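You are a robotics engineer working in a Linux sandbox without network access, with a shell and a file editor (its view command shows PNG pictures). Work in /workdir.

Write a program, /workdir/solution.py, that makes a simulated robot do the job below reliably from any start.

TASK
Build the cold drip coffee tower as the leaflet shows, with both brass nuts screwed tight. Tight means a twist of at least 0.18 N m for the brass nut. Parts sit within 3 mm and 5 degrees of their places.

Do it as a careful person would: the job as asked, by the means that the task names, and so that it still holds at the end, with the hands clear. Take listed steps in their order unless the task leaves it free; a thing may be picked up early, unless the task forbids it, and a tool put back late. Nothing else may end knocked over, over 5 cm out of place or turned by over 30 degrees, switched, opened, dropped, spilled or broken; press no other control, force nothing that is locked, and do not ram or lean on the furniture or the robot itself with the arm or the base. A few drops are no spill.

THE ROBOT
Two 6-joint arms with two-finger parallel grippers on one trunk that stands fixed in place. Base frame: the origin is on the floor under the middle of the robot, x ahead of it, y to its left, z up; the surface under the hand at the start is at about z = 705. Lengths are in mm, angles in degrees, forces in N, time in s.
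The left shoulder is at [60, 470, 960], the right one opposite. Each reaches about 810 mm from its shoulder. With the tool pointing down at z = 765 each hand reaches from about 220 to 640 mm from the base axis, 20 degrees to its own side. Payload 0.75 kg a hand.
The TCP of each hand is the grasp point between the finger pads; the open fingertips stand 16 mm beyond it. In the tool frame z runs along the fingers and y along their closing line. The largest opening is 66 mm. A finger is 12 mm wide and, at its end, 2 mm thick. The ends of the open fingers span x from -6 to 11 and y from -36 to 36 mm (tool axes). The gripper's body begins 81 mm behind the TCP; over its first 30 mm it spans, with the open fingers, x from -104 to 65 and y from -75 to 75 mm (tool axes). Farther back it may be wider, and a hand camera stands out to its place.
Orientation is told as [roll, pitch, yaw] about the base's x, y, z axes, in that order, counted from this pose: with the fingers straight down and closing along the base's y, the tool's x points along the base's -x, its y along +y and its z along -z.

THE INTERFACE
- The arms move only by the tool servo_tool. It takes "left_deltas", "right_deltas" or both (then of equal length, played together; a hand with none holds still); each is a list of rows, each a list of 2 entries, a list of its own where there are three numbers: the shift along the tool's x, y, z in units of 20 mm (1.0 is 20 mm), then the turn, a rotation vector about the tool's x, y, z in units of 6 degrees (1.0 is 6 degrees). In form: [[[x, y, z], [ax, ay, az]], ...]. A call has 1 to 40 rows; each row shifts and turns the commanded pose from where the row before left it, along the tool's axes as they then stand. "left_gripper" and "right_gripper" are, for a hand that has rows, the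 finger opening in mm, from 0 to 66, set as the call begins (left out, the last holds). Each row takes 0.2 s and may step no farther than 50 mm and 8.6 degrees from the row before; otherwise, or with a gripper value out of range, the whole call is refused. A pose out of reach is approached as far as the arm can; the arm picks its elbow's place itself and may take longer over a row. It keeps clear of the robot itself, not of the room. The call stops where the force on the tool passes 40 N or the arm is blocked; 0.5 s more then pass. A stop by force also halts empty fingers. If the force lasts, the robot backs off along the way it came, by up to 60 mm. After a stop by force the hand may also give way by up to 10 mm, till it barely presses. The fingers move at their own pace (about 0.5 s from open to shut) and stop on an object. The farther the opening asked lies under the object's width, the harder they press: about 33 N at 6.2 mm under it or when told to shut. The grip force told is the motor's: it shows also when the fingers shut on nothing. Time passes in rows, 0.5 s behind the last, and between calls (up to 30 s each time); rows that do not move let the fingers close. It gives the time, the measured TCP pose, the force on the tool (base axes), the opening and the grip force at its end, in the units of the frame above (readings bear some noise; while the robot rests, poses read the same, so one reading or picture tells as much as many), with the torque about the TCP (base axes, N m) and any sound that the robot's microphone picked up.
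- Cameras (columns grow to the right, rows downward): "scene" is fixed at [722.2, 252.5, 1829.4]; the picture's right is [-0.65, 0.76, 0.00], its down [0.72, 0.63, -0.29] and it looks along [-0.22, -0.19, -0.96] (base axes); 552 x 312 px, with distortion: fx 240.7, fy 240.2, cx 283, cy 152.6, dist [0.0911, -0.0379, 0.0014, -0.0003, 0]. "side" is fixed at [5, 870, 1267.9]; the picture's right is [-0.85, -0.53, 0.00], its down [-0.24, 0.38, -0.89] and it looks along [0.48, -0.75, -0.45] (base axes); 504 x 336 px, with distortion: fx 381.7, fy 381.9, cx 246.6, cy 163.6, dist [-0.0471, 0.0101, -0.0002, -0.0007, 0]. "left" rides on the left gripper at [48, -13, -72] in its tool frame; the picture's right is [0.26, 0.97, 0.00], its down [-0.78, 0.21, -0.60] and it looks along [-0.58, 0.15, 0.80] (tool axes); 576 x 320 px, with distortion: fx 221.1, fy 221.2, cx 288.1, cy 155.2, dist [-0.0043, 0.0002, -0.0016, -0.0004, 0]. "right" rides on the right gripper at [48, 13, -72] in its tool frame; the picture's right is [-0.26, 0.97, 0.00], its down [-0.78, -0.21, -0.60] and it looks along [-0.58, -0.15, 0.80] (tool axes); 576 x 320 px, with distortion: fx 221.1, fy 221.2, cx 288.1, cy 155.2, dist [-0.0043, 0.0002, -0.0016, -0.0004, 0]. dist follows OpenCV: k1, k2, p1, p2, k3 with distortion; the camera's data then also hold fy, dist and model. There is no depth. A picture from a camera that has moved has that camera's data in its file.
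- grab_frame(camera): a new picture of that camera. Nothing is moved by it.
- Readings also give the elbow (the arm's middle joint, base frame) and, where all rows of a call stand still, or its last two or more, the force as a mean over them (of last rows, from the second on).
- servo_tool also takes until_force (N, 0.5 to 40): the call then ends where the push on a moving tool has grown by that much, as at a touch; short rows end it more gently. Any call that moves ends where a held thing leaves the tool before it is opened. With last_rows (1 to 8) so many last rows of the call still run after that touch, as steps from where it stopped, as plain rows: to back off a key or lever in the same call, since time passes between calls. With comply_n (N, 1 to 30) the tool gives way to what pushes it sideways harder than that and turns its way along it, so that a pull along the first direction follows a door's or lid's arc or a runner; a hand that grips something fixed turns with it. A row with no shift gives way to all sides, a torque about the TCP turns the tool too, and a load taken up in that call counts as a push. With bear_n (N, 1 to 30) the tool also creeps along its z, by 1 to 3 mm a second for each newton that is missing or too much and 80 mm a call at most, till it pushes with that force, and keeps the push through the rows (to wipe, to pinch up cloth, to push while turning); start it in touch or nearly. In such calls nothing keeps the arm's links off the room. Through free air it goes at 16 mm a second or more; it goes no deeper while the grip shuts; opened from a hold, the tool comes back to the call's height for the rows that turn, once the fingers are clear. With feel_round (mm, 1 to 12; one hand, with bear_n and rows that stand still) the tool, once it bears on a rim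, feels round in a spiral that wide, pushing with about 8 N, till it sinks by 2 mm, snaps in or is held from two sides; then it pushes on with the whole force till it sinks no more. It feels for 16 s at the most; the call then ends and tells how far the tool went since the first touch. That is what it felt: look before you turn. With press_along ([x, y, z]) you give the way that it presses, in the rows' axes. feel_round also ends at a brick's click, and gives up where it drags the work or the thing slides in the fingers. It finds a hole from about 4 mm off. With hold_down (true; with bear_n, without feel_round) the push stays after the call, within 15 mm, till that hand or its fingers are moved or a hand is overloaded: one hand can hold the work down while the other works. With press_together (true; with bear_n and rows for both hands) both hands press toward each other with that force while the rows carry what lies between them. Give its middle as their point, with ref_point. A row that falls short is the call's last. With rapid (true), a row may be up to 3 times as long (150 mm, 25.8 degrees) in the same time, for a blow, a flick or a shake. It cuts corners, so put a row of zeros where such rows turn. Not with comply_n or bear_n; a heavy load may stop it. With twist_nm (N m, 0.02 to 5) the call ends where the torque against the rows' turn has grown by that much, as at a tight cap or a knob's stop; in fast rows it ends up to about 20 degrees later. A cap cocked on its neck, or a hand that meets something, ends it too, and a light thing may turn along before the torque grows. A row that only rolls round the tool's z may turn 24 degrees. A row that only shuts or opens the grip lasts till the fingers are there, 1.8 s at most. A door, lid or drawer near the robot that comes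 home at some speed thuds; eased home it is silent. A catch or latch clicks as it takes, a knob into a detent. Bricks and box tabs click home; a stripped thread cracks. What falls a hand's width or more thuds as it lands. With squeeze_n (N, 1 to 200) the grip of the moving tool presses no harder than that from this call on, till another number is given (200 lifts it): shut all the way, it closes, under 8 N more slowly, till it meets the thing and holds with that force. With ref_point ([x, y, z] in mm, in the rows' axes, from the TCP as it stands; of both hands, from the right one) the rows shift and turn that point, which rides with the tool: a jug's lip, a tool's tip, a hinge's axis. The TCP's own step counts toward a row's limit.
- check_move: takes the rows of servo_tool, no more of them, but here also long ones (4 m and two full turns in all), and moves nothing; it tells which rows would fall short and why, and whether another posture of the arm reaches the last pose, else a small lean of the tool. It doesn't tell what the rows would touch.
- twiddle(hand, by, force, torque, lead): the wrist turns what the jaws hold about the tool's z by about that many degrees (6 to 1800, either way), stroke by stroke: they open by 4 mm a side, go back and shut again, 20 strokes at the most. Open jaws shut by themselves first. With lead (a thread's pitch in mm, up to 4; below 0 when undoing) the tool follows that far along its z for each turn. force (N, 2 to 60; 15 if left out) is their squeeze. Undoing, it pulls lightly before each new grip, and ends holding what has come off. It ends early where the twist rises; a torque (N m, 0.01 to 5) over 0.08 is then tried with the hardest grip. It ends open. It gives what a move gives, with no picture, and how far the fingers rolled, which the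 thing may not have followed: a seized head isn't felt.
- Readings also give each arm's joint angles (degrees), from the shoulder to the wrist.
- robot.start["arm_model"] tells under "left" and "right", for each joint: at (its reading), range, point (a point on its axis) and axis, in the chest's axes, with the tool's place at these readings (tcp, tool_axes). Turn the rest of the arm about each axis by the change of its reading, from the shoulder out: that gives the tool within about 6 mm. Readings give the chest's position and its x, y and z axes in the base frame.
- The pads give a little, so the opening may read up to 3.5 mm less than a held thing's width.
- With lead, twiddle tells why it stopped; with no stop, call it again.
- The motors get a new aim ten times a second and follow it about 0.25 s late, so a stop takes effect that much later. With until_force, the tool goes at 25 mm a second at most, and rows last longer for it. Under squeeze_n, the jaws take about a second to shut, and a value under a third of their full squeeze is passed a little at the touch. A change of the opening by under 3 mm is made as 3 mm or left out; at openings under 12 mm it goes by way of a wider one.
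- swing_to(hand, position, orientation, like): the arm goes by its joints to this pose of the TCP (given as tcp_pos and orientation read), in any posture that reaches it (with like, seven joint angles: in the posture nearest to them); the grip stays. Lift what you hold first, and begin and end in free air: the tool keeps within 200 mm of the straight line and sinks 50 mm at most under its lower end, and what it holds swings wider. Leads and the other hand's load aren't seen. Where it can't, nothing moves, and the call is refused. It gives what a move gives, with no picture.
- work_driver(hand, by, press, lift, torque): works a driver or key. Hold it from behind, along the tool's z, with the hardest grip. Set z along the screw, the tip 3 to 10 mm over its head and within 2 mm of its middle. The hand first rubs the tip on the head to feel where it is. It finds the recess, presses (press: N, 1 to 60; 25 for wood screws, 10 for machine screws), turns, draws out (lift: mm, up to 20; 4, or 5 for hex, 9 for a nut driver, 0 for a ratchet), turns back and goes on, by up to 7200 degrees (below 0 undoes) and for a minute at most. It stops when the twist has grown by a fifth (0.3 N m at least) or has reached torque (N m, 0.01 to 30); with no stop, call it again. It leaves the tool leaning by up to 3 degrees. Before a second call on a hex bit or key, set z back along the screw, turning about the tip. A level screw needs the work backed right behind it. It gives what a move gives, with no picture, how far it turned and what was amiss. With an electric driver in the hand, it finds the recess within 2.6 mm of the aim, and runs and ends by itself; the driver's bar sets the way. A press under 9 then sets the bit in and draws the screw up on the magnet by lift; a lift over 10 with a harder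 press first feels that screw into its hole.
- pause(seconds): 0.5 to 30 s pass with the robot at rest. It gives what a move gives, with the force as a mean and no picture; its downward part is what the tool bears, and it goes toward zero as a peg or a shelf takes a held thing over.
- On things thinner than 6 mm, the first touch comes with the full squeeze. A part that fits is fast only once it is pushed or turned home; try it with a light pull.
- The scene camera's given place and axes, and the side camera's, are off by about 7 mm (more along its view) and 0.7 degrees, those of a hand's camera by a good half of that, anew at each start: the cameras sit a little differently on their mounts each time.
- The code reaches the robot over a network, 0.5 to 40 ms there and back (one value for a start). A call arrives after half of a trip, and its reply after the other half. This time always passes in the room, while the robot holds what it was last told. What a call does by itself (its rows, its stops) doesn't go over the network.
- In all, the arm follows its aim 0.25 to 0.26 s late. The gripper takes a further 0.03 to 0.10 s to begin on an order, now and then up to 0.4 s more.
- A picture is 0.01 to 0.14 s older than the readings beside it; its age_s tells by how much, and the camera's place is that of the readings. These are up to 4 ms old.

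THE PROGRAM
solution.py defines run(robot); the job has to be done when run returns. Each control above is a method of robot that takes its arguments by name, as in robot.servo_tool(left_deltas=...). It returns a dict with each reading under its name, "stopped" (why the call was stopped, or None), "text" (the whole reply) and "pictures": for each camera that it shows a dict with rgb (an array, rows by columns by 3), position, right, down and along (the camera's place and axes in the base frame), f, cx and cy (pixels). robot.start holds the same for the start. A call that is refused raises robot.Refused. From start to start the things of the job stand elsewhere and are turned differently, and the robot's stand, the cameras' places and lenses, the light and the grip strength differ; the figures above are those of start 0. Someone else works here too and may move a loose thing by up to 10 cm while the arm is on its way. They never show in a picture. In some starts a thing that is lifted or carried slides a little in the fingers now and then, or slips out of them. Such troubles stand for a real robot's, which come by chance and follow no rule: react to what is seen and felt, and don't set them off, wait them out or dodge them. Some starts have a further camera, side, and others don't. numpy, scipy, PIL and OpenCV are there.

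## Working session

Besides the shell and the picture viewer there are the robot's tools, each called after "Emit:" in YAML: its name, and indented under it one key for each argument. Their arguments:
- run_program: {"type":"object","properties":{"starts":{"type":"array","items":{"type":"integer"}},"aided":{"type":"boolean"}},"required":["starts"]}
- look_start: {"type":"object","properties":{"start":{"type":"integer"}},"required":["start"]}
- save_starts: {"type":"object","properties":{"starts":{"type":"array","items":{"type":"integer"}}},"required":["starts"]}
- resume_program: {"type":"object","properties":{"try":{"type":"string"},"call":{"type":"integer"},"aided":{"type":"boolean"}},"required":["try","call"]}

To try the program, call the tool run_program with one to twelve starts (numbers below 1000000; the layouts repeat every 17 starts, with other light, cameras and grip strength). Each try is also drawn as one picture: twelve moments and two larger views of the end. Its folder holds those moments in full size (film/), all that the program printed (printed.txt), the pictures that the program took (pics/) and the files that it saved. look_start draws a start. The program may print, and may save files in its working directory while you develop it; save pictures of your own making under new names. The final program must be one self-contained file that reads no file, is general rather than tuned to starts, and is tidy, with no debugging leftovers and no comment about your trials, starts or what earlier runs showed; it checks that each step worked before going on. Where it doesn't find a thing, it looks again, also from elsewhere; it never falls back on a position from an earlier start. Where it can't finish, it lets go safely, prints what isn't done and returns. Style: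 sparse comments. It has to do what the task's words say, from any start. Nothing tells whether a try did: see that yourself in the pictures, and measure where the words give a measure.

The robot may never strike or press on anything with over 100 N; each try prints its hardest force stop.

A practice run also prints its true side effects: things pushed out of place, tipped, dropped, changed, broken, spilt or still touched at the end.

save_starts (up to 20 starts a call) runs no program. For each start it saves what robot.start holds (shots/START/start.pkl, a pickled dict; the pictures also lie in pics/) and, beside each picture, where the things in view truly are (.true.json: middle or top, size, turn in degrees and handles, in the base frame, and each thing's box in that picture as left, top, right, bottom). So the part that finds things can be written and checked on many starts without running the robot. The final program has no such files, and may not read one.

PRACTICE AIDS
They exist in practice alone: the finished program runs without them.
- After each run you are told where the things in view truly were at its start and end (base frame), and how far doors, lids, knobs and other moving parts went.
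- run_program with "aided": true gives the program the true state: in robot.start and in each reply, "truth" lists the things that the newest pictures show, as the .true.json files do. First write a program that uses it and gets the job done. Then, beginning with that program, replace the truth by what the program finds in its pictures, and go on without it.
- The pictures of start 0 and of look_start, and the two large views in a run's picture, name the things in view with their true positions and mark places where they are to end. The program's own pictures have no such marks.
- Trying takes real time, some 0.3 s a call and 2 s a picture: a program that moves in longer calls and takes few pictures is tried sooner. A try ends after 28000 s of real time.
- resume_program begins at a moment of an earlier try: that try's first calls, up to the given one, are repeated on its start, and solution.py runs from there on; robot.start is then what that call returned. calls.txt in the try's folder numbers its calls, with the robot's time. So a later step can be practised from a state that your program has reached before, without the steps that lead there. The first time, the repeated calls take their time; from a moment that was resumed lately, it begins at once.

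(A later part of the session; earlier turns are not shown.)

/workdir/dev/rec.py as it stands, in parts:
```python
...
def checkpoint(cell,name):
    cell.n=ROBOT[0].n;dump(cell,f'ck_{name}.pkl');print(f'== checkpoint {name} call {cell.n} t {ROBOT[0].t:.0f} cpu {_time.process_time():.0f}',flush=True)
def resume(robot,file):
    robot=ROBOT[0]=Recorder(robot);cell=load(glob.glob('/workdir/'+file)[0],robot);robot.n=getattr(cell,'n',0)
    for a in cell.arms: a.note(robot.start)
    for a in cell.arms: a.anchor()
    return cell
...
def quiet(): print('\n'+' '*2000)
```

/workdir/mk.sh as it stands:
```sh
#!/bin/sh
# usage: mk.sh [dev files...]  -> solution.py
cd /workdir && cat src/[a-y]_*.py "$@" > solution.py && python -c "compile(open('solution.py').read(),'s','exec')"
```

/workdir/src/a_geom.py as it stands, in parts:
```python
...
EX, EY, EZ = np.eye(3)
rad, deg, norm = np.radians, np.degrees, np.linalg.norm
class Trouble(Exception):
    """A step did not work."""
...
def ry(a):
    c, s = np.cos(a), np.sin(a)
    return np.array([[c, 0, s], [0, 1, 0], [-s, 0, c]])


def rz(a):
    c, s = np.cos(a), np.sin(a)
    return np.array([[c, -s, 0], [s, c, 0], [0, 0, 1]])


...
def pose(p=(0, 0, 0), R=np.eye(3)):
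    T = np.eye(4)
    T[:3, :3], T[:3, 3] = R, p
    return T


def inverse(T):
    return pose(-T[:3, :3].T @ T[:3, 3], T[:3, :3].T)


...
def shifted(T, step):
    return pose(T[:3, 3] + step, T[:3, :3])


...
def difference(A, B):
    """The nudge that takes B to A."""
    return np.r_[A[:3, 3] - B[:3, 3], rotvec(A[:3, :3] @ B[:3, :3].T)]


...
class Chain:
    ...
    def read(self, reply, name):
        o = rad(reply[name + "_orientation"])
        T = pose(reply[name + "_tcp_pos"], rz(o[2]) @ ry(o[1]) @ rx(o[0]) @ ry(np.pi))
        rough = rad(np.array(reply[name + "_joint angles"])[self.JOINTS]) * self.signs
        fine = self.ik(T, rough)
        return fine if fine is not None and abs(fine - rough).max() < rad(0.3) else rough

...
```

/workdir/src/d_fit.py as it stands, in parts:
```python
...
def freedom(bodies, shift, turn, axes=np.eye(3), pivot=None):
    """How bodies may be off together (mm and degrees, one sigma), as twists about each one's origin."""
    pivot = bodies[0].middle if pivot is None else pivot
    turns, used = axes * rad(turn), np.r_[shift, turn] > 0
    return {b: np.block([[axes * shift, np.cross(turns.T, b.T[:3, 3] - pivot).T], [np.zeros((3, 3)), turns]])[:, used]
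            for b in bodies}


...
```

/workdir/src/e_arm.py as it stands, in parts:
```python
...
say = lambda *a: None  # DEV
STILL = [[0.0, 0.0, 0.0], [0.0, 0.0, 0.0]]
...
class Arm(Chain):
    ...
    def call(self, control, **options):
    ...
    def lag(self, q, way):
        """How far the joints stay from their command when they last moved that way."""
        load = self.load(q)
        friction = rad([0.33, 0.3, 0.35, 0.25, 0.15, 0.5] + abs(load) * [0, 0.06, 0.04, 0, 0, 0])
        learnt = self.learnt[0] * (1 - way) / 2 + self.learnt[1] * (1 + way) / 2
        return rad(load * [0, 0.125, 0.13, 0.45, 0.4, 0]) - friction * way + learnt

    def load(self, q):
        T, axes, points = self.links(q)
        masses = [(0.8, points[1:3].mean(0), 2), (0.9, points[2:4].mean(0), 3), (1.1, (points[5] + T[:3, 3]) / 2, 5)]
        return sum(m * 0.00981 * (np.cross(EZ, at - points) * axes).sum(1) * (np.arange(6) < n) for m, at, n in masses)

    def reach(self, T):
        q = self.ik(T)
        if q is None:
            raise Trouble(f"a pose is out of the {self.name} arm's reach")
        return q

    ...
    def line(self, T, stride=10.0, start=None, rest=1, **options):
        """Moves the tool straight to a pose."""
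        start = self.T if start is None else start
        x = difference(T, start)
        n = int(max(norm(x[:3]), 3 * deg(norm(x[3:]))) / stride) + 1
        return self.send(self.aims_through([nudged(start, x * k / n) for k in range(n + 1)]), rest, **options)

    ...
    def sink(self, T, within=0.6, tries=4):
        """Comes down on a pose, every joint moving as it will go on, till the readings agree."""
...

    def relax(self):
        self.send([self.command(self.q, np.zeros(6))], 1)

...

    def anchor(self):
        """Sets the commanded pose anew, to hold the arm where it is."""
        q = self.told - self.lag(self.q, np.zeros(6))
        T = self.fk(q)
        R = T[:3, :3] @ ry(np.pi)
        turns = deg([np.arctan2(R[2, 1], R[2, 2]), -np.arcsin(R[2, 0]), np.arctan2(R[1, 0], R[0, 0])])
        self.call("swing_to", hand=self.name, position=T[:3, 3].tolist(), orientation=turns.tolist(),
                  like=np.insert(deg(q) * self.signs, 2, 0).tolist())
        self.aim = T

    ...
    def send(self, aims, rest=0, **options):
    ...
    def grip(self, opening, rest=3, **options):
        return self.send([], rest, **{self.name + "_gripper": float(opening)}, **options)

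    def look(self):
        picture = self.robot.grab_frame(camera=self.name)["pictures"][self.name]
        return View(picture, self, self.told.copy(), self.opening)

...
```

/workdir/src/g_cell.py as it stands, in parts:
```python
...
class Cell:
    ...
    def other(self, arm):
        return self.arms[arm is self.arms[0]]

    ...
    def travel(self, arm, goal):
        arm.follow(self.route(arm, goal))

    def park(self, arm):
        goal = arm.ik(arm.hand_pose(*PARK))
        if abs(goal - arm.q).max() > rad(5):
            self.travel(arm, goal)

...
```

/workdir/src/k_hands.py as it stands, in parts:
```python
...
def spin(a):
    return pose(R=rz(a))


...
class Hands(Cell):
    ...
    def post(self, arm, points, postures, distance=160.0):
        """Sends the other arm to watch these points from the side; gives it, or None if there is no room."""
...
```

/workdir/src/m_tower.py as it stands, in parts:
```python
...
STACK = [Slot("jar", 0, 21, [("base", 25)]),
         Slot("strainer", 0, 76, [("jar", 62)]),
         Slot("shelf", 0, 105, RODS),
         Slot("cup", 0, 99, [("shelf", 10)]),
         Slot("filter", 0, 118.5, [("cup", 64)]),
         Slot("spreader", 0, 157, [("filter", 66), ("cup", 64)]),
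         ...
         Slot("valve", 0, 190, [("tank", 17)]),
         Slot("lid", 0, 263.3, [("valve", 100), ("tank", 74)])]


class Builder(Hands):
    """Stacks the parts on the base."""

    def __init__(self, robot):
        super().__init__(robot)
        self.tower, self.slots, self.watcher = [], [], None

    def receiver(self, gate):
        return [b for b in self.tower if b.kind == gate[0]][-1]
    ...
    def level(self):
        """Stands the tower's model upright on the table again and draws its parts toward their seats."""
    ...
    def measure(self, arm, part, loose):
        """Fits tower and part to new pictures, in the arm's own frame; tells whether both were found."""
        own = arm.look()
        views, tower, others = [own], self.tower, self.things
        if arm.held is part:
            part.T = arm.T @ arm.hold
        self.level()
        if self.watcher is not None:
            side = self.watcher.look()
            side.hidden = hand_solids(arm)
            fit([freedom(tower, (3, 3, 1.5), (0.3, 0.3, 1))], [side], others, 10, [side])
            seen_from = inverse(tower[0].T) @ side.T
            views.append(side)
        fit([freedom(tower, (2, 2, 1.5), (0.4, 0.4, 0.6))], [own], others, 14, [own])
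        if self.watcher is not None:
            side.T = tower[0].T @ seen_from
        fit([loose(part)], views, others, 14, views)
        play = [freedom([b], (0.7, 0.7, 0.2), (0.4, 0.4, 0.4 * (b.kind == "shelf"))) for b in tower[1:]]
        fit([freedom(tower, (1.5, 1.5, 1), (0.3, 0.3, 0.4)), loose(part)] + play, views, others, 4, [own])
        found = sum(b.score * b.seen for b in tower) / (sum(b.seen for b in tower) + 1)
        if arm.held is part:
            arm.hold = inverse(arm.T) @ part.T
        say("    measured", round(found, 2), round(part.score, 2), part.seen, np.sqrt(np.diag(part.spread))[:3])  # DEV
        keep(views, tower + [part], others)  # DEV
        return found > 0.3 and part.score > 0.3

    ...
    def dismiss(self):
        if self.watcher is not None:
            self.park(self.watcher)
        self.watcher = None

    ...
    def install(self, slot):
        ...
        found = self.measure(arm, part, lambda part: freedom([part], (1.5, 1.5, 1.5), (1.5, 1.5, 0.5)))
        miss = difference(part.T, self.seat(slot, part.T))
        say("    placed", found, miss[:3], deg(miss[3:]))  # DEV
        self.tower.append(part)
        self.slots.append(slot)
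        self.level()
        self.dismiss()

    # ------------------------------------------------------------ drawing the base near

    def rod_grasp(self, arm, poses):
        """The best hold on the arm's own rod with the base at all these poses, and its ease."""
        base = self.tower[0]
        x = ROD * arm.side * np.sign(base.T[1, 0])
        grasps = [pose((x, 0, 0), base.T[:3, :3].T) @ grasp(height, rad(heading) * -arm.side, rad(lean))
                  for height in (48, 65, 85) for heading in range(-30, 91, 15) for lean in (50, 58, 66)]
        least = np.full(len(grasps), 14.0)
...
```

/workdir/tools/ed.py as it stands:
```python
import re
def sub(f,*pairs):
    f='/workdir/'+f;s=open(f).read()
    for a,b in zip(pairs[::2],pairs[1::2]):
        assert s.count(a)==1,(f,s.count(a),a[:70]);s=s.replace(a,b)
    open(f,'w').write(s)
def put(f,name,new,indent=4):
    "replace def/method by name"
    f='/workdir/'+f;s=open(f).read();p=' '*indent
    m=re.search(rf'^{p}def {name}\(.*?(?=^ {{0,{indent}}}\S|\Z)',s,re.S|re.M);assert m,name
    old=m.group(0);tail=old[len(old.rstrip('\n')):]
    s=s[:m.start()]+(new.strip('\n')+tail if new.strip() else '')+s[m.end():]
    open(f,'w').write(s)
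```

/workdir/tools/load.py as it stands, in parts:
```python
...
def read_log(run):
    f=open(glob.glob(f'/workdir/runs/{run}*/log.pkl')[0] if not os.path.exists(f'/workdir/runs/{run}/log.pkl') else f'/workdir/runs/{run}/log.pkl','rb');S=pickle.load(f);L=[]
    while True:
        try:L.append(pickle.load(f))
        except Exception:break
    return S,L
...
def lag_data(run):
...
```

```bash
cd /workdir; grep -v '^ *$' runs/023_start0/printed.txt | grep -v 'measured 0\.[5-9].* 0\.[5-9]'| cut -c1-420 | head -170
```

```text
  nut plan 12.43 right (array([ 0.  ,  0.26, 21.48]), np.float64(19.999999999999993))
    refit nut [ 0.81  0.57 -0.86] 0.65 75
    at grasp [ 0.28  0.2  -0.61]
    opening 28.4
      sink [-0.94 -1.52 -2.73]
      sink [-2.02 -0.41 -0.77]
      sink [-0.25  0.32 -1.51]
    off gate [-0.33 -0.29  5.34] [-1.32 -0.22 -0.  ]
    off gate [ 0.46 -0.45 -6.05] [-0.95 -0.03  0.  ]
    off seat [ 0.49 -0.45  0.95] [-0.95 -0.03  0.  ]
    placed True [ 0.47 -0.63  0.87] [ 1.02 -0.71 -0.  ]
[([344.0, -87.0, 929.0], 148.0, 0), ([345.0, -12.0, 817.0], -91.0, 0)]
      sink [-0.21  0.26  0.05]
  at [-0.01  0.    0.27  0.    0.   -0.  ]
  at [-0.71  0.5  -1.47  0.    0.   -0.  ]
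['fingers rolled: 180.0', 'strokes: 4'] None 833.3 124.64639735389626
   before anchor [ 4.58  0.62 14.16]
    measured 0.68 0.28 197 [0.27 0.28 0.26]
  turned [-5.37  0.45 -6.82] [ 0.47 -3.92 -0.01] [([350.0, -88.0, 929.0], -63.0, 0), ([348.0, -13.0, 817.0], -89.0, 0)] arm [ 3.85  0.96 14.73] 66.0
['fingers rolled: 127.0', 'strokes: 4'] None 926.0 151.66138678339289
   before anchor [10.69 -0.57 16.56]
    measured 0.68 0.28 195 [0.26 0.28 0.26]
  turned [-8.9   1.48 -7.1 ] [-0.02 -3.2  -0.02] [([354.0, -89.0, 928.0], 152.0, 0), ([351.0, -14.0, 817.0], -87.0, 0)] arm [10.43 -0.02 16.05] 66.0
['fingers rolled: 17.0', 'strokes: 1', 'stopped: the grip shut on nothing'] the grip shut on nothing 996.3 174.43276773045667
   before anchor [18.81 -3.11  8.35]
    measured 0.56 0.34 101 [0.31 0.32 0.36]
  turned [-7.37  0.66 -5.93] [ 2.65 -1.55  0.01] [([354.0, -89.0, 928.0], 150.0, 0), ([351.0, -14.0, 817.0], -87.0, 0)] arm [19.69 -2.16  9.17] 44.0
['fingers rolled: 0.0', 'strokes: 0', 'stopped: the jaws are shut, and hold nothing'] the jaws are shut, and hold nothing 1000.0 173.8571727327835
   before anchor [19.91 -1.57  9.06]
    measured 0.59 0.32 100 [0.37 0.39 0.41]
  turned [-9.03  0.63 -6.7 ] [ 2.65 -0.55  0.  ] [([354.0, -89.0, 928.0], 141.0, 0), ([351.0, -14.0, 817.0], -88.0, 0)] arm [21.24  0.01  9.38] 41.8
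['fingers rolled: 0.0', 'strokes: 0', 'stopped: the jaws are shut, and hold nothing'] the jaws are shut, and hold nothing 1003.6 173.83657865577365
   before anchor [22.7   1.84  9.89]
    measured 0.29 0.3 84 [0.52 0.36 0.39]
  turned [-10.98   4.33  -6.66] [4.7  0.15 0.03] [([352.0, -99.0, 929.0], 77.0, 1), ([363.0, -25.0, 817.0], -98.0, 1)] arm [25.88  1.54  9.67] 25.3
== checkpoint right call 484 t 1013 cpu 6
  nut plan 10.45 right (array([ 0.22,  0.13, 21.48]), np.float64(19.999999999999993))
    refit nut [ 1.33  1.21 -0.67] 0.71 71
    at grasp [-0.81 -0.88  0.15]
    opening 28.4
    measured 0.27 0.63 141 [0.31 0.35 0.32]
Traceback (most recent call last):
  File "solution.py", line 1542, in run
    cell.install(slot);part=cell.tower.pop();cell.slots.pop();say(tr())
    ~~~~~~~~~~~~^^^^^^
  File "solution.py", line 1371, in install
    self.bring(arm, slot, turn)
    ~~~~~~~~~~^^^^^^^^^^^^^^^^^
  File "solution.py", line 1349, in bring
    self.gauge(arm)
    ~~~~~~~~~~^^^^^
  File "solution.py", line 1282, in gauge
    raise Trouble(f"the {arm.held.kind} or the tower is not to be seen")
<run_path>.Trouble: the nut or the tower is not to be seen
```

```bash
cd /workdir; python - <<'E'
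exec(open('tools/load.py').read())
S,L=read_log('023');last=None
for name,k,r in L:
    if name=='twiddle':
        print(last['time'],last['right_joint angles'],last['right_wrist_torque']);print([l for l in r['text'].split('\n') if not l.startswith(('left_','chest','truth'))]);
        if r['time']>900:break
    if 'time' in r:last=r
print(S['right_joint angles'],pickle.load(open('shots/0/start.pkl','rb'))['arm_model']['right']['range'])
D=lag_data('021')
X=[]
for d in D:
    h=d['arm'];X.append((deg(d['q'][5]-d['cmd'][-1][5]),np.array(d['r'][h+'_wrist_torque'])@d['T'][:3,2]))
X=np.array(X);print(np.polyfit(X[:,0],X[:,1],1),np.corrcoef(X.T)[0,1],X.std(0))
E
```

```text
759.1 [54.6, 25.4, 0.0, 77.2, -1.1, 76.1, 2.1] [-0.12, 0.02, 0.0]
['time: 833.3', 'right_tcp_pos: [347.8, -81.2, 936.5]', 'right_orientation: [0.7, -0.2, -70.8]', 'right_force: [1.9, 2.5, 0.9]', 'right_mean force: [1.84, 1.95, 0.77]', 'right_wrist_torque: [0.0, -0.06, 0.07]', 'right_opening: 66.0', 'right_finger_force: 0.1', 'right_joint angles: [53.7, 26.9, 0.0, 75.4, -0.5, 77.2, 124.6]', 'right_elbow: [172.1, -317.9, 1201.0]', 'fingers rolled: 180.0', 'strokes: 4']
834.0 [53.7, 26.9, 0.0, 75.4, -0.5, 77.4, 124.6] [0.05, -0.12, -0.01]
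['time: 926.0', 'right_tcp_pos: [354.3, -83.1, 938.6]', 'right_orientation: [0.6, 1.4, -99.0]', 'right_force: [5.2, 6.0, 1.6]', 'right_mean force: [4.87, 6.88, 1.54]', 'right_wrist_torque: [-0.01, 0.12, -0.01]', 'right_opening: 66.0', 'right_finger_force: 0.1', 'right_joint angles: [52.7, 26.6, 0.0, 75.6, 0.2, 76.3, 151.5]', 'right_elbow: [173.9, -321.0, 1202.2]', 'fingers rolled: 127.0', 'strokes: 4']
[58.6, 37.8, 0.0, 53.9, 0.4, 84.4, -32.5] [[-175.0, 175.0], [-104.0, 70.0], [0.0, 0.0], [2.0, 178.0], [-175.0, 175.0], [-105.0, 126.0], [-175.0, 175.0]]
[0.06 0.01] 0.4850454788514766 [0.55 0.07]
```

```bash
cd /workdir; python - <<'E'
import sys;sys.path.insert(0,'tools')
from ed import *
sub('src/m_tower.py','''        if arm.held is part:
            part.T = arm.T @ arm.hold
        self.level()
''','''        on_base = inverse(tower[0].T) @ part.T
        others = [b for b in others if b is not part]
        self.level()
        part.T = arm.T @ arm.hold if arm.held is part else tower[0].T @ on_base
        others.append(part)
''','''            side.T = tower[0].T @ seen_from
''','''            side.T = tower[0].T @ seen_from
        if arm.held is not part:
            part.T = tower[0].T @ on_base
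''','''        others = [b for b in others if b is not part]
''','','''        others.append(part)
''','')
sub('src/e_arm.py','''    def relax(self):''','''    def roll(self, angle, step=24.0, **options):
        """Turns the last joint alone; tells whether it was stopped."""
        n = int(abs(deg(angle)) / step) + 1
        reply = self.call("servo_tool", **{self.name + "_deltas": [[[0, 0, 0], [0, 0, deg(angle) / n / 6]]] * n}, **options)
        self.way[5] = np.sign(angle)
        self.aim = self.aim @ pose(R=rz(angle))
        if reply["stopped"]:
            self.anchor(np.r_[self.reach(self.aim)[:5], self.told[5]])
        return reply

    def relax(self):''','''    def anchor(self):
        """Sets the commanded pose anew, to hold the arm where it is."""
        q = self.told - self.lag(self.q, np.zeros(6))
''','''    def anchor(self, q=None):
        """Sets the commanded pose anew, by default to hold the arm where it is."""
        q = self.told - self.lag(self.q, np.zeros(6)) if q is None else q
''')
E
cat > dev/q8.py <<'E'
def run(robot):
    cell=resume(robot,'runs/021*/ck_8.pkl');robot=ROBOT[0];L,R=cell.arms
    cell.slots=STACK[:6]+[STACK[7],STACK[6],STACK[8]]
    for i in range(4):cell.level()
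    def tr(): return [(t['centre'],t['yaw']) for t in robot.truth if ('nut' in t['name'] and t['centre'][2]>800) or 'base' in t['name']]
    def txt(r): return [l for l in r['text'].split('\n') if not l.startswith(('left_','right_','chest','time','truth'))][:3]
    def tq(arm,r): return round(float(np.array(r[arm.name+'_wrist_torque'])@arm.T[:3,2]),3)
    try:
      for slot,arm in((STACK[9],R),(STACK[10],L)):
        cell.install(slot);part=cell.tower.pop();cell.slots.pop();say(tr())
        free=lambda part:freedom([part],(.5,.5,1.5),(1,1,0))
        if arm is L: cell.park(R)
        arm.grip(44)
        def T(up,q5=-150):
            P=pose(part.T[:3,3]+(21+up)*EZ,ry(np.pi));return P@spin(rad(q5)-arm.reach(P)[5])
        cell.travel(arm,arm.reach(T(30)))
        pts=np.array([part.T[:3,3]+[x,y,z] for x in(-16,16) for y in(-16,16) for z in(-25,-5,15)])
        cell.watcher=cell.post(arm,pts,[arm.reach(T(u,a)) for u in(30,-8) for a in range(-150,151,50)])
        cell.measure(arm,part,free);arm.sink(T(0))
        for stroke in range(12):
            cell.measure(arm,part,free);x=difference(arm.T,T(0))[:3];say(stroke,'nut z',(inverse(cell.tower[0].T)@part.T)[2,3],'off',x,tr(),robot.t)
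            if norm(x[:2])>1.5 or abs(x[2])>2.5: arm.sink(T(0),.8)
            arm.grip(0,6,squeeze_n=10);op=arm.opening;p=arm.T[:3,3];q5=arm.told[5]
            r=arm.roll(rad(300),twist_nm=.12);say('   rolled',deg(arm.told[5]-q5),op,arm.opening,arm.T[:3,3]-p,tq(arm,r),txt(r))
            arm.grip(44,3);arm.roll(rad(-150)-arm.told[5])
            if r['stopped']:
                cell.measure(arm,part,free);z=(inverse(cell.tower[0].T)@part.T)[2,3];say('   nut z',z,tr())
                if z<210.5:break
        arm.grip(0,6,squeeze_n=200);q5=arm.told[5]
        if arm is R:
            for k in range(2):
                r=arm.roll(rad(60),2,twist_nm=.25);say('   final',deg(arm.told[5]-q5),tq(arm,r),txt(r));arm.look();say(tr())
        else:
            for k in range(22):
                arm.roll(rad(1.5),2);r=arm.send([],3);t=tq(arm,r);arm.look();say('   step',deg(arm.told[5]-q5),deg(arm.reach(arm.aim)[5]-arm.told[5]),t,tr()[-2:],txt(r))
        arm.grip(44);arm.line(shifted(arm.T,30*EZ));cell.dismiss()
        cell.tower.append(part);cell.slots.append(slot._replace(z=209));checkpoint(cell,arm.name)
      for k in range(11,14):
        cell.install(STACK[k]);checkpoint(cell,str(k))
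      for a in cell.arms:cell.park(a)
    except Exception: traceback.print_exc()
    quiet()
E
./mk.sh dev/rec.py dev/q8.py
```

```text
(no output)
```

Emit:
resume_program:
  try: "021_start0"
  call: 423
  aided: true

```text
start 0: the program ran to its end; ended at 1270 s after 360 calls; force stops 0; side effects: ct tank is still touched; picture: runs/024_start0/film.png
truly, at the start (base frame, mm): amber jar middle [630.0, 236.0, 745.0], turned -84.0 degrees; jar strainer middle [486.0, 442.0, 719.0], turned 34.0 degrees; grounds cup middle [365.0, 391.0, 746.0], turned 162.0 degrees; stemmed filter middle [335.0, 285.0, 747.0], turned -166.0 degrees; drip spreader middle [513.0, 351.0, 721.0], turned 73.0 degrees; water tank middle [642.0, 139.0, 742.0], turned 143.0 degrees; needle valve middle [348.0, -260.0, 764.0], turned -88.0 degrees; tank lid middle [329.0, -336.0, 721.0], turned 145.0 degrees; tower shelf middle [594.0, -335.0, 719.0], turned -93.0 degrees; brass sleeve middle [433.0, -248.0, 756.0], turned -88.0 degrees; tower shelf middle [513.0, -330.0, 719.0], turned -88.0 degrees; brass sleeve middle [436.0, -363.0, 756.0], turned -88.0 degrees; brass nut middle [611.0, -189.0, 713.0], turned -128.0 degrees; brass nut middle [392.0, -417.0, 722.0], turned 147.0 degrees; glassware board middle [497.0, 305.0, 709.0], turned -90.0 degrees; drip tower base middle [522.0, -10.0, 817.0], turned -90.0 degrees
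truly, at the end (base frame, mm): amber jar middle [365.0, -24.0, 757.0], turned -86.0 degrees; jar strainer middle [365.0, -24.0, 789.0], turned 99.0 degrees; grounds cup middle [364.0, -24.0, 836.0], turned -162.0 degrees; stemmed filter middle [364.0, -23.0, 857.0], turned -179.0 degrees; drip spreader middle [364.0, -23.0, 869.0], turned 108.0 degrees; water tank middle [359.0, -28.0, 951.0], turned 120.0 degrees; needle valve middle [348.0, -260.0, 764.0], turned -88.0 degrees; tank lid middle [329.0, -336.0, 721.0], turned 145.0 degrees; tower shelf middle [365.0, -24.0, 909.0], turned -100.0 degrees; brass sleeve middle [353.0, -98.0, 862.0], turned -105.0 degrees; tower shelf middle [365.0, -24.0, 815.0], turned -100.0 degrees; brass sleeve middle [378.0, 50.0, 862.0], turned 4.0 degrees; brass nut middle [379.0, 50.0, 922.0], turned -163.0 degrees; brass nut middle [352.0, -98.0, 922.0], turned 45.0 degrees; drip tower base middle [365.0, -24.0, 817.0], turned -100.0 degrees; tower parts board middle [475.0, -331.0, 719.0], turned -88.0 degrees
 -5.87 13.45] [-0.49 -0.16  0.  ]
    measured 0.37 0.69 348 [0.15 0.16 0.08]
Traceback (most recent call last):
  File "solution.py", line 1585, in run
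    cell.install(STACK[k]);checkpoint(cell,str(k))
    ~~~~~~~~~~~~^^^^^^^^^^
  File "solution.py", line 1386, in install
    self.lower(arm, slot)
    ~~~~~~~~~~^^^^^^^^^^^
  File "solution.py", line 1347, in lower
    raise Trouble(f"the {part.kind} does not come down to its seat")
<run_path>.Trouble: the tank does not come down to its seat
```

```bash
cd /workdir; grep -v '^ *$' runs/024_start0/printed.txt | grep -v 'measured 0\.[5-9].* 0\.[5-9]'| grep -v sink | sed 's/\.0,/,/g;s/\.0\]/]/g;s/\.0)/)/g' | cut -c1-220 | head -170
```

```text
  nut plan 12.43 right (array([ 0.  ,  0.26, 21.48]), np.float64(19.999999999999993))
    refit nut [ 0.4   0.41 -1.01] 0.67 73
    at grasp [ 0.44 -0.21 -0.9 ]
    opening 28.4
    off gate [-0.58  0.52  4.72] [-0.33 -0.31  0.  ]
    off gate [ 0.68  0.6  -7.04] [ 2.81 -1.97 -0.02]
    off seat [ 0.73  0.61 -0.04] [ 2.81 -1.97 -0.02]
    placed True [ 0.34 -0.13  0.35] [-0.16  0.38  0.  ]
[([344, -87, 929], 148), ([345, -12, 817], -91)]
0 nut z 216.4 off [ 0.2   0.19 -1.22] [([344, -87, 929], 148), ([345, -12, 817], -91)] 773.9
   rolled 299.15 28.6 28.6 [ 0.1  -0.1  -1.18] -0.08 ["right joints allow a turn about the tool's z of: [20, -320]"]
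1 nut z 215.33 off [-1.31 -0.32 -3.9 ] [([344, -87, 928], -151), ([345, -12, 817], -91)] 786.3
   rolled 299.47 28.6 28.4 [ 0.88 -0.71 -0.9 ] -0.09 ["right joints allow a turn about the tool's z of: [20, -320]"]
2 nut z 214.3 off [-0.65 -2.48 -3.52] [([344, -87, 927], -88), ([345, -12, 817], -91)] 800.8
   rolled 299.31 29.0 29.0 [ 0.49 -0.3  -1.  ] -0.1 ["right joints allow a turn about the tool's z of: [20, -320]"]
3 nut z 213.25 off [-2.44 -0.83 -2.23] [([344, -87, 926], -28), ([345, -12, 817], -91)] 815.6
   rolled 299.04 28.6 28.6 [ 0.39 -0.4  -0.98] -0.13 ["right joints allow a turn about the tool's z of: [20, -320]"]
4 nut z 212.19 off [-0.3  -1.58 -2.84] [([344, -87, 925], 32), ([346, -12, 817], -91)] 830.0
   rolled 299.45 28.6 28.6 [ 0.59 -0.51 -0.8 ] -0.11 ["right joints allow a turn about the tool's z of: [20, -320]"]
5 nut z 211.12 off [-1.76 -0.74 -2.82] [([344, -87, 924], 93), ([346, -12, 817], -91)] 845.0
   rolled 299.16 28.8 28.8 [ 0.    0.09 -0.59] -0.13 ["right joints allow a turn about the tool's z of: [20, -320]"]
6 nut z 210.08 off [-1.28 -0.93 -2.68] [([344, -87, 923], 155), ([346, -12, 817], -91)] 861.5
   rolled 299.68 28.6 28.6 [ 0.69 -0.51 -0.8 ] -0.15 ["right joints allow a turn about the tool's z of: [20, -320]"]
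7 nut z 208.99 off [-1.44 -0.07 -2.62] [([344, -87, 922], -145), ([346, -12, 817], -91)] 876.8
   rolled 245.73 28.6 0.0 [-12.53   9.71  -2.05] -0.09 ["right joints allow a turn about the tool's z of: [80, -270]", 'stopped in row 11 (right hand): the held thing left the tool; the commanded pose is now the measured
   nut z 209.13 [([348, -91, 922], 147), ([344, -16, 817], -87)]
   final 59.09 -0.43 ["right joints allow a turn about the tool's z of: [260, -80]"]
[([349, -91, 922], 91), ([345, -17, 817], -86)]
   final 118.88 -0.63 ["right joints allow a turn about the tool's z of: [200, -140]"]
[([345, -95, 922], 55), ([345, -20, 817], -90)]
== checkpoint right call 532 t 928 cpu 12
  nut plan 10.45 right (array([ 0.22,  0.13, 21.48]), np.float64(19.999999999999993))
    refit nut [ 1.26  0.85 -0.12] 0.68 71
    at grasp [ 1.16  0.14 -0.72]
    opening 28.4
    off gate [-0.85 -0.07  5.5 ] [0.19 0.41 0.  ]
    off gate [0.58 1.09 6.09] [-0.13 -0.14 -0.  ]
    off gate [-0.87  0.15  6.4 ] [-0.11  0.07 -0.  ]
    off gate [ 1.2   0.76 -6.94] [ 2.72 -1.61  0.02]
    off seat [1.17 0.79 0.06] [ 2.72 -1.61  0.02]
    placed True [1.28 0.61 0.39] [ 1.26 -0.4   0.01]
[([345, 55, 929], -146), ([346, -95, 922], 55), ([345, -20, 817], -90)]
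0 nut z 217.74 off [-0.05  0.17 -0.67] [([345, 55, 929], -146), ([346, -95, 922], 55), ([345, -20, 817], -90)] 1008.0
   rolled 299.32 28.8 28.6 [ 0.39 -0.59 -0.89] -0.13 ["left joints allow a turn about the tool's z of: [20, -320]"]
1 nut z 216.91 off [-2.19  0.24 -5.33] [([345, 56, 928], -80), ([346, -94, 922], 56), ([345, -19, 817], -90)] 1018.6
   rolled 299.09 28.6 28.6 [-0.31 -0.19 -1.03] -0.16 ["left joints allow a turn about the tool's z of: [20, -320]"]
2 nut z 216.11 off [-1.11  0.48 -3.23] [([345, 56, 927], -19), ([346, -94, 922], 56), ([345, -19, 817], -90)] 1035.9
   rolled 298.84 29.0 29.0 [ 0.3   0.2  -1.22] -0.15 ["left joints allow a turn about the tool's z of: [20, -320]"]
3 nut z 215.05 off [-2.38  1.72 -3.8 ] [([345, 56, 926], 42), ([346, -94, 922], 56), ([345, -19, 817], -90)] 1051.7
   rolled 299.3 28.4 28.4 [-0.11 -0.1  -1.02] -0.17 ["left joints allow a turn about the tool's z of: [20, -320]"]
4 nut z 213.97 off [-0.84  1.6  -3.66] [([345, 56, 925], 103), ([346, -94, 922], 56), ([345, -19, 817], -90)] 1068.7
   rolled 299.15 28.4 28.4 [ 0.01  0.12 -0.83] -0.12 ["left joints allow a turn about the tool's z of: [20, -320]"]
5 nut z 212.96 off [ 0.47  1.77 -4.34] [([345, 56, 924], 165), ([346, -94, 922], 56), ([345, -19, 817], -90)] 1083.0
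   rolled 298.87 29.0 29.0 [ 0.81  0.49 -0.81] -0.15 ["left joints allow a turn about the tool's z of: [20, -320]"]
6 nut z 212.12 off [-1.23 -0.38 -3.04] [([345, 56, 923], -134), ([346, -94, 922], 56), ([345, -19, 817], -90)] 1098.8
   rolled 298.93 28.6 28.6 [-0.81  0.01 -1.15] -0.15 ["left joints allow a turn about the tool's z of: [20, -320]"]
7 nut z 210.86 off [-1.08  0.59 -2.67] [([345, 56, 922], -73), ([348, -94, 922], 56), ([346, -19, 817], -89)] 1112.6
   rolled 189.96 28.6 0.0 [17.26 18.19  0.77] 0.04 ["left joints allow a turn about the tool's z of: [130, -210]", 'stopped in row 9 (left hand): the held thing left the tool; the commanded pose is now the measured one']
    measured 0.23 0.24 102 [0.27 0.38 0.52]
   nut z 210.17 [([378, 50, 922], -164), ([352, -98, 922], 45), ([365, -24, 817], -100)]
   step 1.01 0.46 -0.12 [([352, -98, 922], 45), ([365, -24, 817], -100)] ["left joints allow a turn about the tool's z of: [320, -20]"]
   step 2.51 0.46 -0.1 [([352, -98, 922], 45), ([365, -24, 817], -100)] ["left joints allow a turn about the tool's z of: [320, -20]"]
   step 3.92 0.55 -0.11 [([352, -98, 922], 45), ([365, -24, 817], -100)] ["left joints allow a turn about the tool's z of: [320, -30]"]
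   step 5.81 0.16 -0.12 [([352, -98, 922], 45), ([365, -24, 817], -100)] ["left joints allow a turn about the tool's z of: [310, -30]"]
   step 7.15 0.33 -0.12 [([352, -98, 922], 45), ([365, -24, 817], -100)] ["left joints allow a turn about the tool's z of: [310, -30]"]
   step 8.76 0.21 -0.1 [([352, -98, 922], 45), ([365, -24, 817], -100)] ["left joints allow a turn about the tool's z of: [310, -30]"]
   step 10.27 0.2 -0.14 [([352, -98, 922], 45), ([365, -24, 817], -100)] ["left joints allow a turn about the tool's z of: [310, -30]"]
   step 11.53 0.44 -0.13 [([352, -98, 922], 45), ([365, -24, 817], -100)] ["left joints allow a turn about the tool's z of: [310, -30]"]
   step 12.92 0.55 -0.16 [([352, -98, 922], 45), ([365, -24, 817], -100)] ["left joints allow a turn about the tool's z of: [310, -40]"]
   step 14.41 0.56 -0.14 [([352, -98, 922], 45), ([365, -24, 817], -100)] ["left joints allow a turn about the tool's z of: [310, -40]"]
   step 15.95 0.52 -0.13 [([352, -98, 922], 45), ([365, -24, 817], -100)] ["left joints allow a turn about the tool's z of: [300, -40]"]
   step 17.69 0.29 -0.11 [([352, -98, 922], 45), ([365, -24, 817], -100)] ["left joints allow a turn about the tool's z of: [300, -40]"]
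   step 18.96 0.51 -0.11 [([352, -98, 922], 45), ([365, -24, 817], -100)] ["left joints allow a turn about the tool's z of: [300, -40]"]
   step 20.81 0.16 -0.06 [([352, -98, 922], 45), ([365, -24, 817], -100)] ["left joints allow a turn about the tool's z of: [300, -40]"]
   step 22.1 0.37 -0.13 [([352, -98, 922], 45), ([365, -24, 817], -100)] ["left joints allow a turn about the tool's z of: [300, -40]"]
   step 23.59 0.38 -0.14 [([352, -98, 922], 45), ([365, -24, 817], -100)] ["left joints allow a turn about the tool's z of: [300, -50]"]
   step 25.0 0.47 -0.11 [([352, -98, 922], 45), ([365, -24, 817], -100)] ["left joints allow a turn about the tool's z of: [300, -50]"]
   step 26.6 0.37 -0.18 [([352, -98, 922], 45), ([365, -24, 817], -100)] ["left joints allow a turn about the tool's z of: [290, -50]"]
   step 27.8 0.67 -0.13 [([352, -98, 922], 45), ([365, -24, 817], -100)] ["left joints allow a turn about the tool's z of: [290, -50]"]
   step 29.84 0.13 -0.13 [([352, -98, 922], 45), ([365, -24, 817], -100)] ["left joints allow a turn about the tool's z of: [290, -50]"]
   step 31.12 0.35 -0.14 [([352, -98, 922], 45), ([365, -24, 817], -100)] ["left joints allow a turn about the tool's z of: [290, -50]"]
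   step 32.5 0.47 -0.12 [([352, -98, 922], 45), ([365, -24, 817], -100)] ["left joints allow a turn about the tool's z of: [290, -50]"]
== checkpoint left call 710 t 1180 cpu 22
  tank plan 14.65 left (array([ 2.7 , -0.  , 65.09]), np.float64(35.00000000000002))
    refit tank [-0.33  0.55 -0.93] 0.7 217
    at grasp [-0.68  0.36 -0.6 ]
    opening 56.5
    measured 0.34 0.72 381 [0.12 0.12 0.06]
    measured 0.34 0.69 440 [0.1  0.11 0.07]
    off gate [0.16 0.32 5.49] [0.15 0.87 0.  ]
    measured 0.34 0.71 451 [0.1  0.11 0.06]
    off gate [ 1.61 -2.02 -0.01] [-0.3 -0.   0. ]
    stir (2, 3)
    measured 0.32 0.66 445 [0.11 0.12 0.06]
    off gate [ 0.82 -1.84 -0.26] [0.56 0.9  0.  ]
    stir (3, 4.5)
    measured 0.35 0.7 453 [0.1  0.11 0.05]
    off gate [-0.06 -2.72 -0.01] [ 0.09 -0.18 -0.  ]
    measured 0.35 0.71 438 [0.12 0.11 0.05]
    off gate [-0.36 -0.87  6.61] [-0.18 -0.75 -0.  ]
    measured 0.35 0.72 438 [0.11 0.11 0.05]
    off gate [-0.71  0.67  5.42] [-0.03  0.05  0.  ]
    measured 0.38 0.69 439 [0.11 0.12 0.05]
    off gate [ 0.54 -1.25 -0.87] [-0.23  0.06 -0.  ]
    stir (2, 3)
    measured 0.36 0.64 445 [0.12 0.12 0.05]
    off gate [ 0.5  -1.6  -0.36] [-0.25 -0.08 -0.  ]
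    stir (3, 4.5)
    measured 0.37 0.68 456 [0.12 0.12 0.05]
    off gate [-0.38 -5.36 -0.59] [-0.55  0.16  0.  ]
    measured 0.37 0.72 436 [0.12 0.12 0.05]
    off gate [-0.41  0.22  6.2 ] [ 0.18 -0.57 -0.  ]
    measured 0.37 0.59 439 [0.12 0.12 0.05]
    off gate [-1.92 -0.1  -2.94] [-0.4  -0.15 -0.  ]
    off seat [-1.89 -0.18 11.15] [-0.4  -0.15 -0.  ]
    measured 0.37 0.65 446 [0.11 0.12 0.04]
    off seat [ 0.17 -3.23 12.19] [ 0.4   0.03 -0.  ]
    measured 0.37 0.71 444 [0.11 0.11 0.04]
    off seat [ 2.54 -6.07 13.28] [-0.44 -0.2  -0.  ]
    measured 0.38 0.67 442 [0.11 0.12 0.04]
    off seat [ 3.38 -6.22 13.51] [-0.61 -0.2  -0.  ]
    measured 0.36 0.68 454 [0.11 0.12 0.04]
    off seat [ 2.36 -3.74 13.78] [-0.62 -0.79 -0.  ]
    measured 0.37 0.66 352 [0.14 0.16 0.08]
    off seat [ 3.36 -5.87 13.45] [-0.49 -0.16  0.  ]
    measured 0.37 0.69 348 [0.15 0.16 0.08]
Traceback (most recent call last):
  File "solution.py", line 1585, in run
    cell.install(STACK[k]);checkpoint(cell,str(k))
    ~~~~~~~~~~~~^^^^^^^^^^
  File "solution.py", line 1386, in install
    self.lower(arm, slot)
    ~~~~~~~~~~^^^^^^^^^^^
  File "solution.py", line 1347, in lower
    raise Trouble(f"the {part.kind} does not come down to its seat")
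<run_path>.Trouble: the tank does not come down to its seat
```

```bash
cd /workdir; python - <<'E'
import sys;sys.path.insert(0,'tools')
from ed import *
put('src/e_arm.py','roll','''
    def roll(self, angle, rest=0):
        """Turns the last joint alone; gives the twist that the tool then exerts."""
        n = int(abs(deg(angle)) / 23.9) + 1
        rows = [[[0, 0, 0], [0, 0, deg(angle) / n / 6]]] * n
        self.way[5], self.aim = np.sign(angle), self.aim @ pose(R=rz(angle))
        return -self.play(rows + [STILL] * rest)[self.name + "_wrist_torque"] @ self.T[:3, 2]
''')
put('src/e_arm.py','send','''
    def play(self, rows, **options):
        for k in range(0, len(rows), 40):
            reply = self.call("servo_tool", **{self.name + "_deltas": rows[k:k + 40]}, **options)
            if reply["stopped"]:
                self.anchor()
                raise Trouble(f"the {self.name} arm was stopped: {reply['stopped']}")
        return reply

    def send(self, aims, rest=0, **options):
        return self.play(self.rows(aims) + [STILL] * rest, **options)
''')
sub('src/e_arm.py','''    def anchor(self, q=None):
        """Sets the commanded pose anew, by default to hold the arm where it is."""
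        q = self.told - self.lag(self.q, np.zeros(6)) if q is None else q
''','''    def anchor(self):
        """Sets the commanded pose anew, to hold the arm where it is."""
        q = self.told - self.lag(self.q, np.zeros(6))
''','return -self.play(rows + [STILL] * rest)[self.name + "_wrist_torque"] @ self.T[:3, 2]','return -self.T[:3, 2] @ self.play(rows + [STILL] * rest)[self.name + "_wrist_torque"]')
sub('src/m_tower.py','return found > 0.3 and part.score > 0.3','return found > 0.45 and part.score > 0.35',
'''    # ------------------------------------------------------------ drawing''','''    # ------------------------------------------------------------ screwing the nuts

    def around(self, arm, nut, up=0.0):
        """The upright tool on the nut's axis, wound back for a stroke."""
        T = pose(nut.T[:3, 3] + (21.5 + up) * EZ, ry(np.pi))
        return T @ spin(-STROKE / 2 - arm.reach(T)[5])

    def way_left(self, arm, nut):
        """Looks how high the nut still stands over the shelf."""
        if not self.measure(arm, nut, lambda nut: freedom([nut], (0.5, 0.5, 1.2), (0.5, 0.5, 0))):
            raise Trouble("the nut is not to be seen on its rod")
        return (inverse(self.tower[0].T) @ nut.T)[2, 3] - NUT_SEAT

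    def stroke(self, arm, running, careful):
        """One turn of the wrist with the nut gripped; tells whether the nut got tight in it."""
        if not careful:
            running.append(arm.roll(STROKE, 2))
            return False
        twist, turned = 0.0, 0.0
        while turned < STROKE and twist < TWIST:
            step = rad(30 if twist < 0.05 else 15 if twist < TWIST - 0.1 else 7)
            reading = arm.roll(step, 2)
            twist, turned = reading - np.median(running or [0.12]), turned + step
            say("      twist", deg(turned), reading, twist)  # DEV
            if twist >= TWIST:
                twist = (twist + arm.roll(rad(1), 3) - np.median(running or [0.12])) / 2
        return twist >= TWIST

    def screw(self, nut, slot):
        """Runs a nut that sits on its rod down to the shelf and tightens it."""
        arm = min(self.arms, key=lambda arm: norm(arm.shoulder - nut.middle))
        self.park(self.other(arm))
        arm.grip(44, 1)
        self.travel(arm, arm.reach(self.around(arm, nut, 25)))
        running = []
        for stroke in range(12):
            left = self.way_left(arm, nut)
            off = difference(arm.T, self.around(arm, nut))[:3]
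            say("    stroke", stroke, left, off)  # DEV
            if norm(off[:2]) > 3 or abs(off[2]) > 4:
                arm.sink(self.around(arm, nut), 0.8)
                arm.relax()
            else:
                arm.send([shifted(arm.aim, -0.6 * off)])
            arm.grip(0, 6, squeeze_n=200)
            if abs(arm.opening - 28) > 2.5:
                raise Trouble("the fingers missed the nut")
            tight = self.stroke(arm, running, left < 3.5 or stroke > 3)
            if tight:
                arm.roll(-rad(2))
            arm.grip(44, 2)
            if tight:
                arm.line(shifted(arm.T, 20 * EZ))
                left = self.way_left(arm, nut)
                say("    tight at", left)  # DEV
                if left > 2.5:
                    raise Trouble("the nut jams above the shelf")
                return
            arm.roll(-STROKE / 2 - arm.q[5], 1)
        raise Trouble("the nut does not get tight")

    # ------------------------------------------------------------ drawing''',
'''class Builder(''','''NUT_SEAT, STROKE, TWIST = 209.0, rad(300), 0.27


class Builder(''',' ("tank", 74)])]\n\n\nNUT',' ("tank", 74)])]\nNUT')
E
cat > dev/q8.py <<'E'
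def run(robot):
    cell=resume(robot,'runs/021*/ck_8.pkl');robot=ROBOT[0];L,R=cell.arms
    cell.slots=STACK[:6]+[STACK[7],STACK[6],STACK[8]]
    for i in range(4):cell.level()
    st=cell.stroke;done=[]
    def stroke(arm,running,careful):
        t=st(arm,running,careful)
        if t and not done:
            done.append(1);say('undo',np.array([arm.roll(-rad(3),2) for k in range(12)]));t=st(arm,running,True)
        return t
    cell.stroke=stroke
    try:
      for slot in STACK[9:11]:
        cell.install(slot);part=cell.tower.pop();cell.slots.pop()
        cell.screw(part,slot)
        cell.tower.append(part);cell.slots.append(slot._replace(z=209))
      del cell.stroke;checkpoint(cell,'nuts')
      for k in range(11,14):
        cell.install(STACK[k]);checkpoint(cell,str(k))
      for a in cell.arms:cell.park(a)
    except Exception: traceback.print_exc()
    quiet()
E
./mk.sh dev/rec.py dev/q8.py
```

```text
(no output)
```

Emit:
resume_program:
  try: "021_start0"
  call: 423

```text
start 0: the program ran to its end; ended at 1112 s after 277 calls; force stops 0; side effects: ct tank is still touched; picture: runs/025_start0/film.png
truly, at the start (base frame, mm): amber jar middle [630.0, 236.0, 745.0], turned -84.0 degrees; jar strainer middle [486.0, 442.0, 719.0], turned 34.0 degrees; grounds cup middle [365.0, 391.0, 746.0], turned 162.0 degrees; stemmed filter middle [335.0, 285.0, 747.0], turned -166.0 degrees; drip spreader middle [513.0, 351.0, 721.0], turned 73.0 degrees; water tank middle [642.0, 139.0, 742.0], turned 143.0 degrees; needle valve middle [348.0, -260.0, 764.0], turned -88.0 degrees; tank lid middle [329.0, -336.0, 721.0], turned 145.0 degrees; tower shelf middle [594.0, -335.0, 719.0], turned -93.0 degrees; brass sleeve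 middle [433.0, -248.0, 756.0], turned -88.0 degrees; tower shelf middle [513.0, -330.0, 719.0], turned -88.0 degrees; brass sleeve middle [436.0, -363.0, 756.0], turned -88.0 degrees; brass nut middle [611.0, -189.0, 713.0], turned -128.0 degrees; brass nut middle [392.0, -417.0, 722.0], turned 147.0 degrees; glassware board middle [497.0, 305.0, 709.0], turned -90.0 degrees; drip tower base middle [522.0, -10.0, 817.0], turned -90.0 degrees
truly, at the end (base frame, mm): amber jar middle [341.0, -8.0, 757.0], turned -79.0 degrees; jar strainer middle [341.0, -8.0, 789.0], turned 106.0 degrees; grounds cup middle [340.0, -8.0, 836.0], turned -155.0 degrees; drip spreader middle [340.0, -8.0, 869.0], turned 115.0 degrees; water tank middle [660.0, 140.0, 744.0], turned 134.0 degrees; needle valve middle [348.0, -260.0, 764.0], turned -88.0 degrees; tank lid middle [329.0, -336.0, 721.0], turned 145.0 degrees; tower shelf middle [341.0, -8.0, 909.0], turned -93.0 degrees; brass sleeve middle [337.0, -83.0, 862.0], turned -97.0 degrees; tower shelf middle [341.0, -9.0, 815.0], turned -93.0 degrees; brass sleeve middle [344.0, 67.0, 862.0], turned 11.0 degrees; brass nut middle [345.0, 67.0, 922.0], turned 131.0 degrees; brass nut middle [337.0, -83.0, 922.0], turned 129.0 degrees; glassware board middle [497.0, 305.0, 709.0], turned -90.0 degrees; tower leaflet middle [824.0, 309.0, 838.0], turned -96.0 degrees; drip tower base middle [341.0, -8.0, 817.0], turned -93.0 degrees
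truly, parts that move: coffee mill crank turns from 0 (shut) to 360 (open) degrees: 0 at the start, 0 to 0 on the way, 0 at the end
 (most recent call last):
  File "solution.py", line 1626, in run
    cell.install(STACK[k]);checkpoint(cell,str(k))
    ~~~~~~~~~~~~^^^^^^^^^^
  File "solution.py", line 1381, in install
    arm, turn = self.fetch(slot)
                ~~~~~~~~~~^^^^^^
  File "solution.py", line 1377, in fetch
    self.pick(arm, part, G)
    ~~~~~~~~~^^^^^^^^^^^^^^
  File "solution.py", line 1157, in pick
    raise Trouble(f"the fingers missed the {part.kind}")
<run_path>.Trouble: the fingers missed the tank
```

```bash
cd /workdir; grep -v '^ *$' runs/025_start0/printed.txt | grep -v 'measured 0\.[5-9].* 0\.[5-9]'| grep -v sink | awk '/twist/{printf "%s:%s ",$2,$4;next}{print}' | cut -c1-260 | head -170
```

```text
  nut plan 12.43 right (array([ 0.  ,  0.26, 21.48]), np.float64(19.999999999999993))
    refit nut [ 0.07  0.42 -1.28] 0.66 73
    at grasp [-0.77  0.04 -0.22]
    opening 28.4
    off gate [-0.06 -0.04  5.09] [-0.66  0.61  0.  ]
    off gate [ 1.04 -0.46 -6.  ] [-0.26 -0.2  -0.  ]
    off seat [ 1.03 -0.45  1.  ] [-0.26 -0.2  -0.  ]
    placed True [ 0.97 -0.74  0.84] [ 0.34 -1.15  0.  ]
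    stroke 0 7.18 [ 0.03 -0.08 24.66]
    stroke 1 6.75 [-0.16  1.16  0.28]
    stroke 2 5.97 [-0.41  0.67  0.48]
    stroke 3 5.72 [-0.2   1.2   1.85]
    stroke 4 4.63 [-1.29 -1.03  1.92]
30.0:-0.02 60.0:-0.02 90.0:-0.01 120.0:0.03 150.0:-0.0 180.0:0.0 210.0:0.01 240.0:-0.04 270.0:0.03 300.0:-0.01     stroke 5 3.87 [-0.37  0.01  2.58]
30.0:0.02 60.0:0.0 90.0:-0.05 120.0:-0.02 150.0:-0.02 180.0:-0.01 210.0:-0.05 240.0:-0.05 270.0:0.0 300.0:0.01     stroke 6 2.83 [-1.64  0.93  3.38]
30.0:0.01 60.0:0.02 90.0:0.02 120.0:0.02 150.0:-0.07 180.0:0.0 210.0:0.01 240.0:-0.02 270.0:-0.01 300.0:-0.02     stroke 7 2.5 [-1.02 -1.02  2.9 ]
30.0:-0.06 60.0:0.1 75.0:0.2 82.0:0.31 undo [-0.32 -0.35 -0.31 -0.27 -0.25 -0.18 -0.25 -0.2  -0.16 -0.22 -0.2  -0.16]
30.0:0.26 37.0:0.33     tight at 1.44
  nut plan 10.45 right (array([ 0.22,  0.13, 21.48]), np.float64(19.999999999999993))
    refit nut [ 1.52  1.17 -0.53] 0.68 69
    at grasp [-1.2  -0.69 -0.45]
    opening 28.4
    off gate [-0.71 -1.24  0.71] [-2.15  0.05  0.  ]
    off gate [-0.22  1.25  6.56] [ 3.7  -2.15 -0.  ]
    off gate [-0.45 -1.34  9.51] [-1.83  0.05  0.  ]
    off gate [-0.79 -0.69  2.37] [-3.44  2.81  0.01]
    off gate [-0.16  0.64 -1.9 ] [-2.04  2.24  0.01]
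    stir (2, 3)
    off gate [ 1.39 -0.04 -1.69] [ 0.14 -1.5  -0.  ]
    stir (3, 4.5)
    off gate [ 1.48  0.42 -4.  ] [-0.04 -0.92  0.  ]
    off seat [1.48 0.43 3.  ] [-0.04 -0.92  0.  ]
    off seat [1.17 0.75 0.26] [ 2.15 -2.39  0.02]
    placed True [0.71 0.61 0.34] [-0.05 -0.72  0.  ]
    stroke 0 7.82 [-2.76 -3.51 26.51]
    stroke 1 7.33 [-0.18 -0.03  0.38]
    stroke 2 6.0 [-0.28 -0.64  1.54]
    stroke 3 4.9 [ 0.54 -1.1   1.95]
    stroke 4 3.75 [0.16 0.28 1.54]
30.0:0.01 60.0:0.05 75.0:0.02 105.0:0.04 135.0:0.02 165.0:0.05 195.0:0.04 225.0:0.08 240.0:0.06 255.0:0.09 270.0:0.01 300.0:0.02 330.0:0.01     stroke 5 2.88 [ 0.33 -0.97  2.75]
30.0:0.01 60.0:0.04 90.0:0.04 120.0:0.02 150.0:0.02 180.0:0.05 210.0:0.06 225.0:0.06 240.0:0.04 270.0:0.03 300.0:0.03     stroke 6 1.99 [-0.97  0.74  1.2 ]
30.0:-0.02 60.0:0.04 90.0:0.02 120.0:0.06 135.0:-0.0 165.0:0.04 195.0:0.03 225.0:0.01 255.0:0.04 285.0:0.02 315.0:0.01     stroke 7 0.79 [-0.25 -0.62  2.54]
30.0:0.03 60.0:0.04 90.0:0.16 105.0:0.18 112.0:0.28     tight at 0.28
== checkpoint nuts call 689 t 1092 cpu 12
  tank plan 14.65 left (array([ 2.7 , -0.  , 65.09]), np.float64(35.00000000000002))
    refit tank [-0.36 -0.26 -1.01] 0.7 179
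    at grasp [-8.34 26.76  6.01]
    opening 0.0
Traceback (most recent call last):
  File "solution.py", line 1626, in run
    cell.install(STACK[k]);checkpoint(cell,str(k))
    ~~~~~~~~~~~~^^^^^^^^^^
  File "solution.py", line 1381, in install
    arm, turn = self.fetch(slot)
                ~~~~~~~~~~^^^^^^
  File "solution.py", line 1377, in fetch
    self.pick(arm, part, G)
    ~~~~~~~~~^^^^^^^^^^^^^^
  File "solution.py", line 1157, in pick
    raise Trouble(f"the fingers missed the {part.kind}")
<run_path>.Trouble: the fingers missed the tank
```

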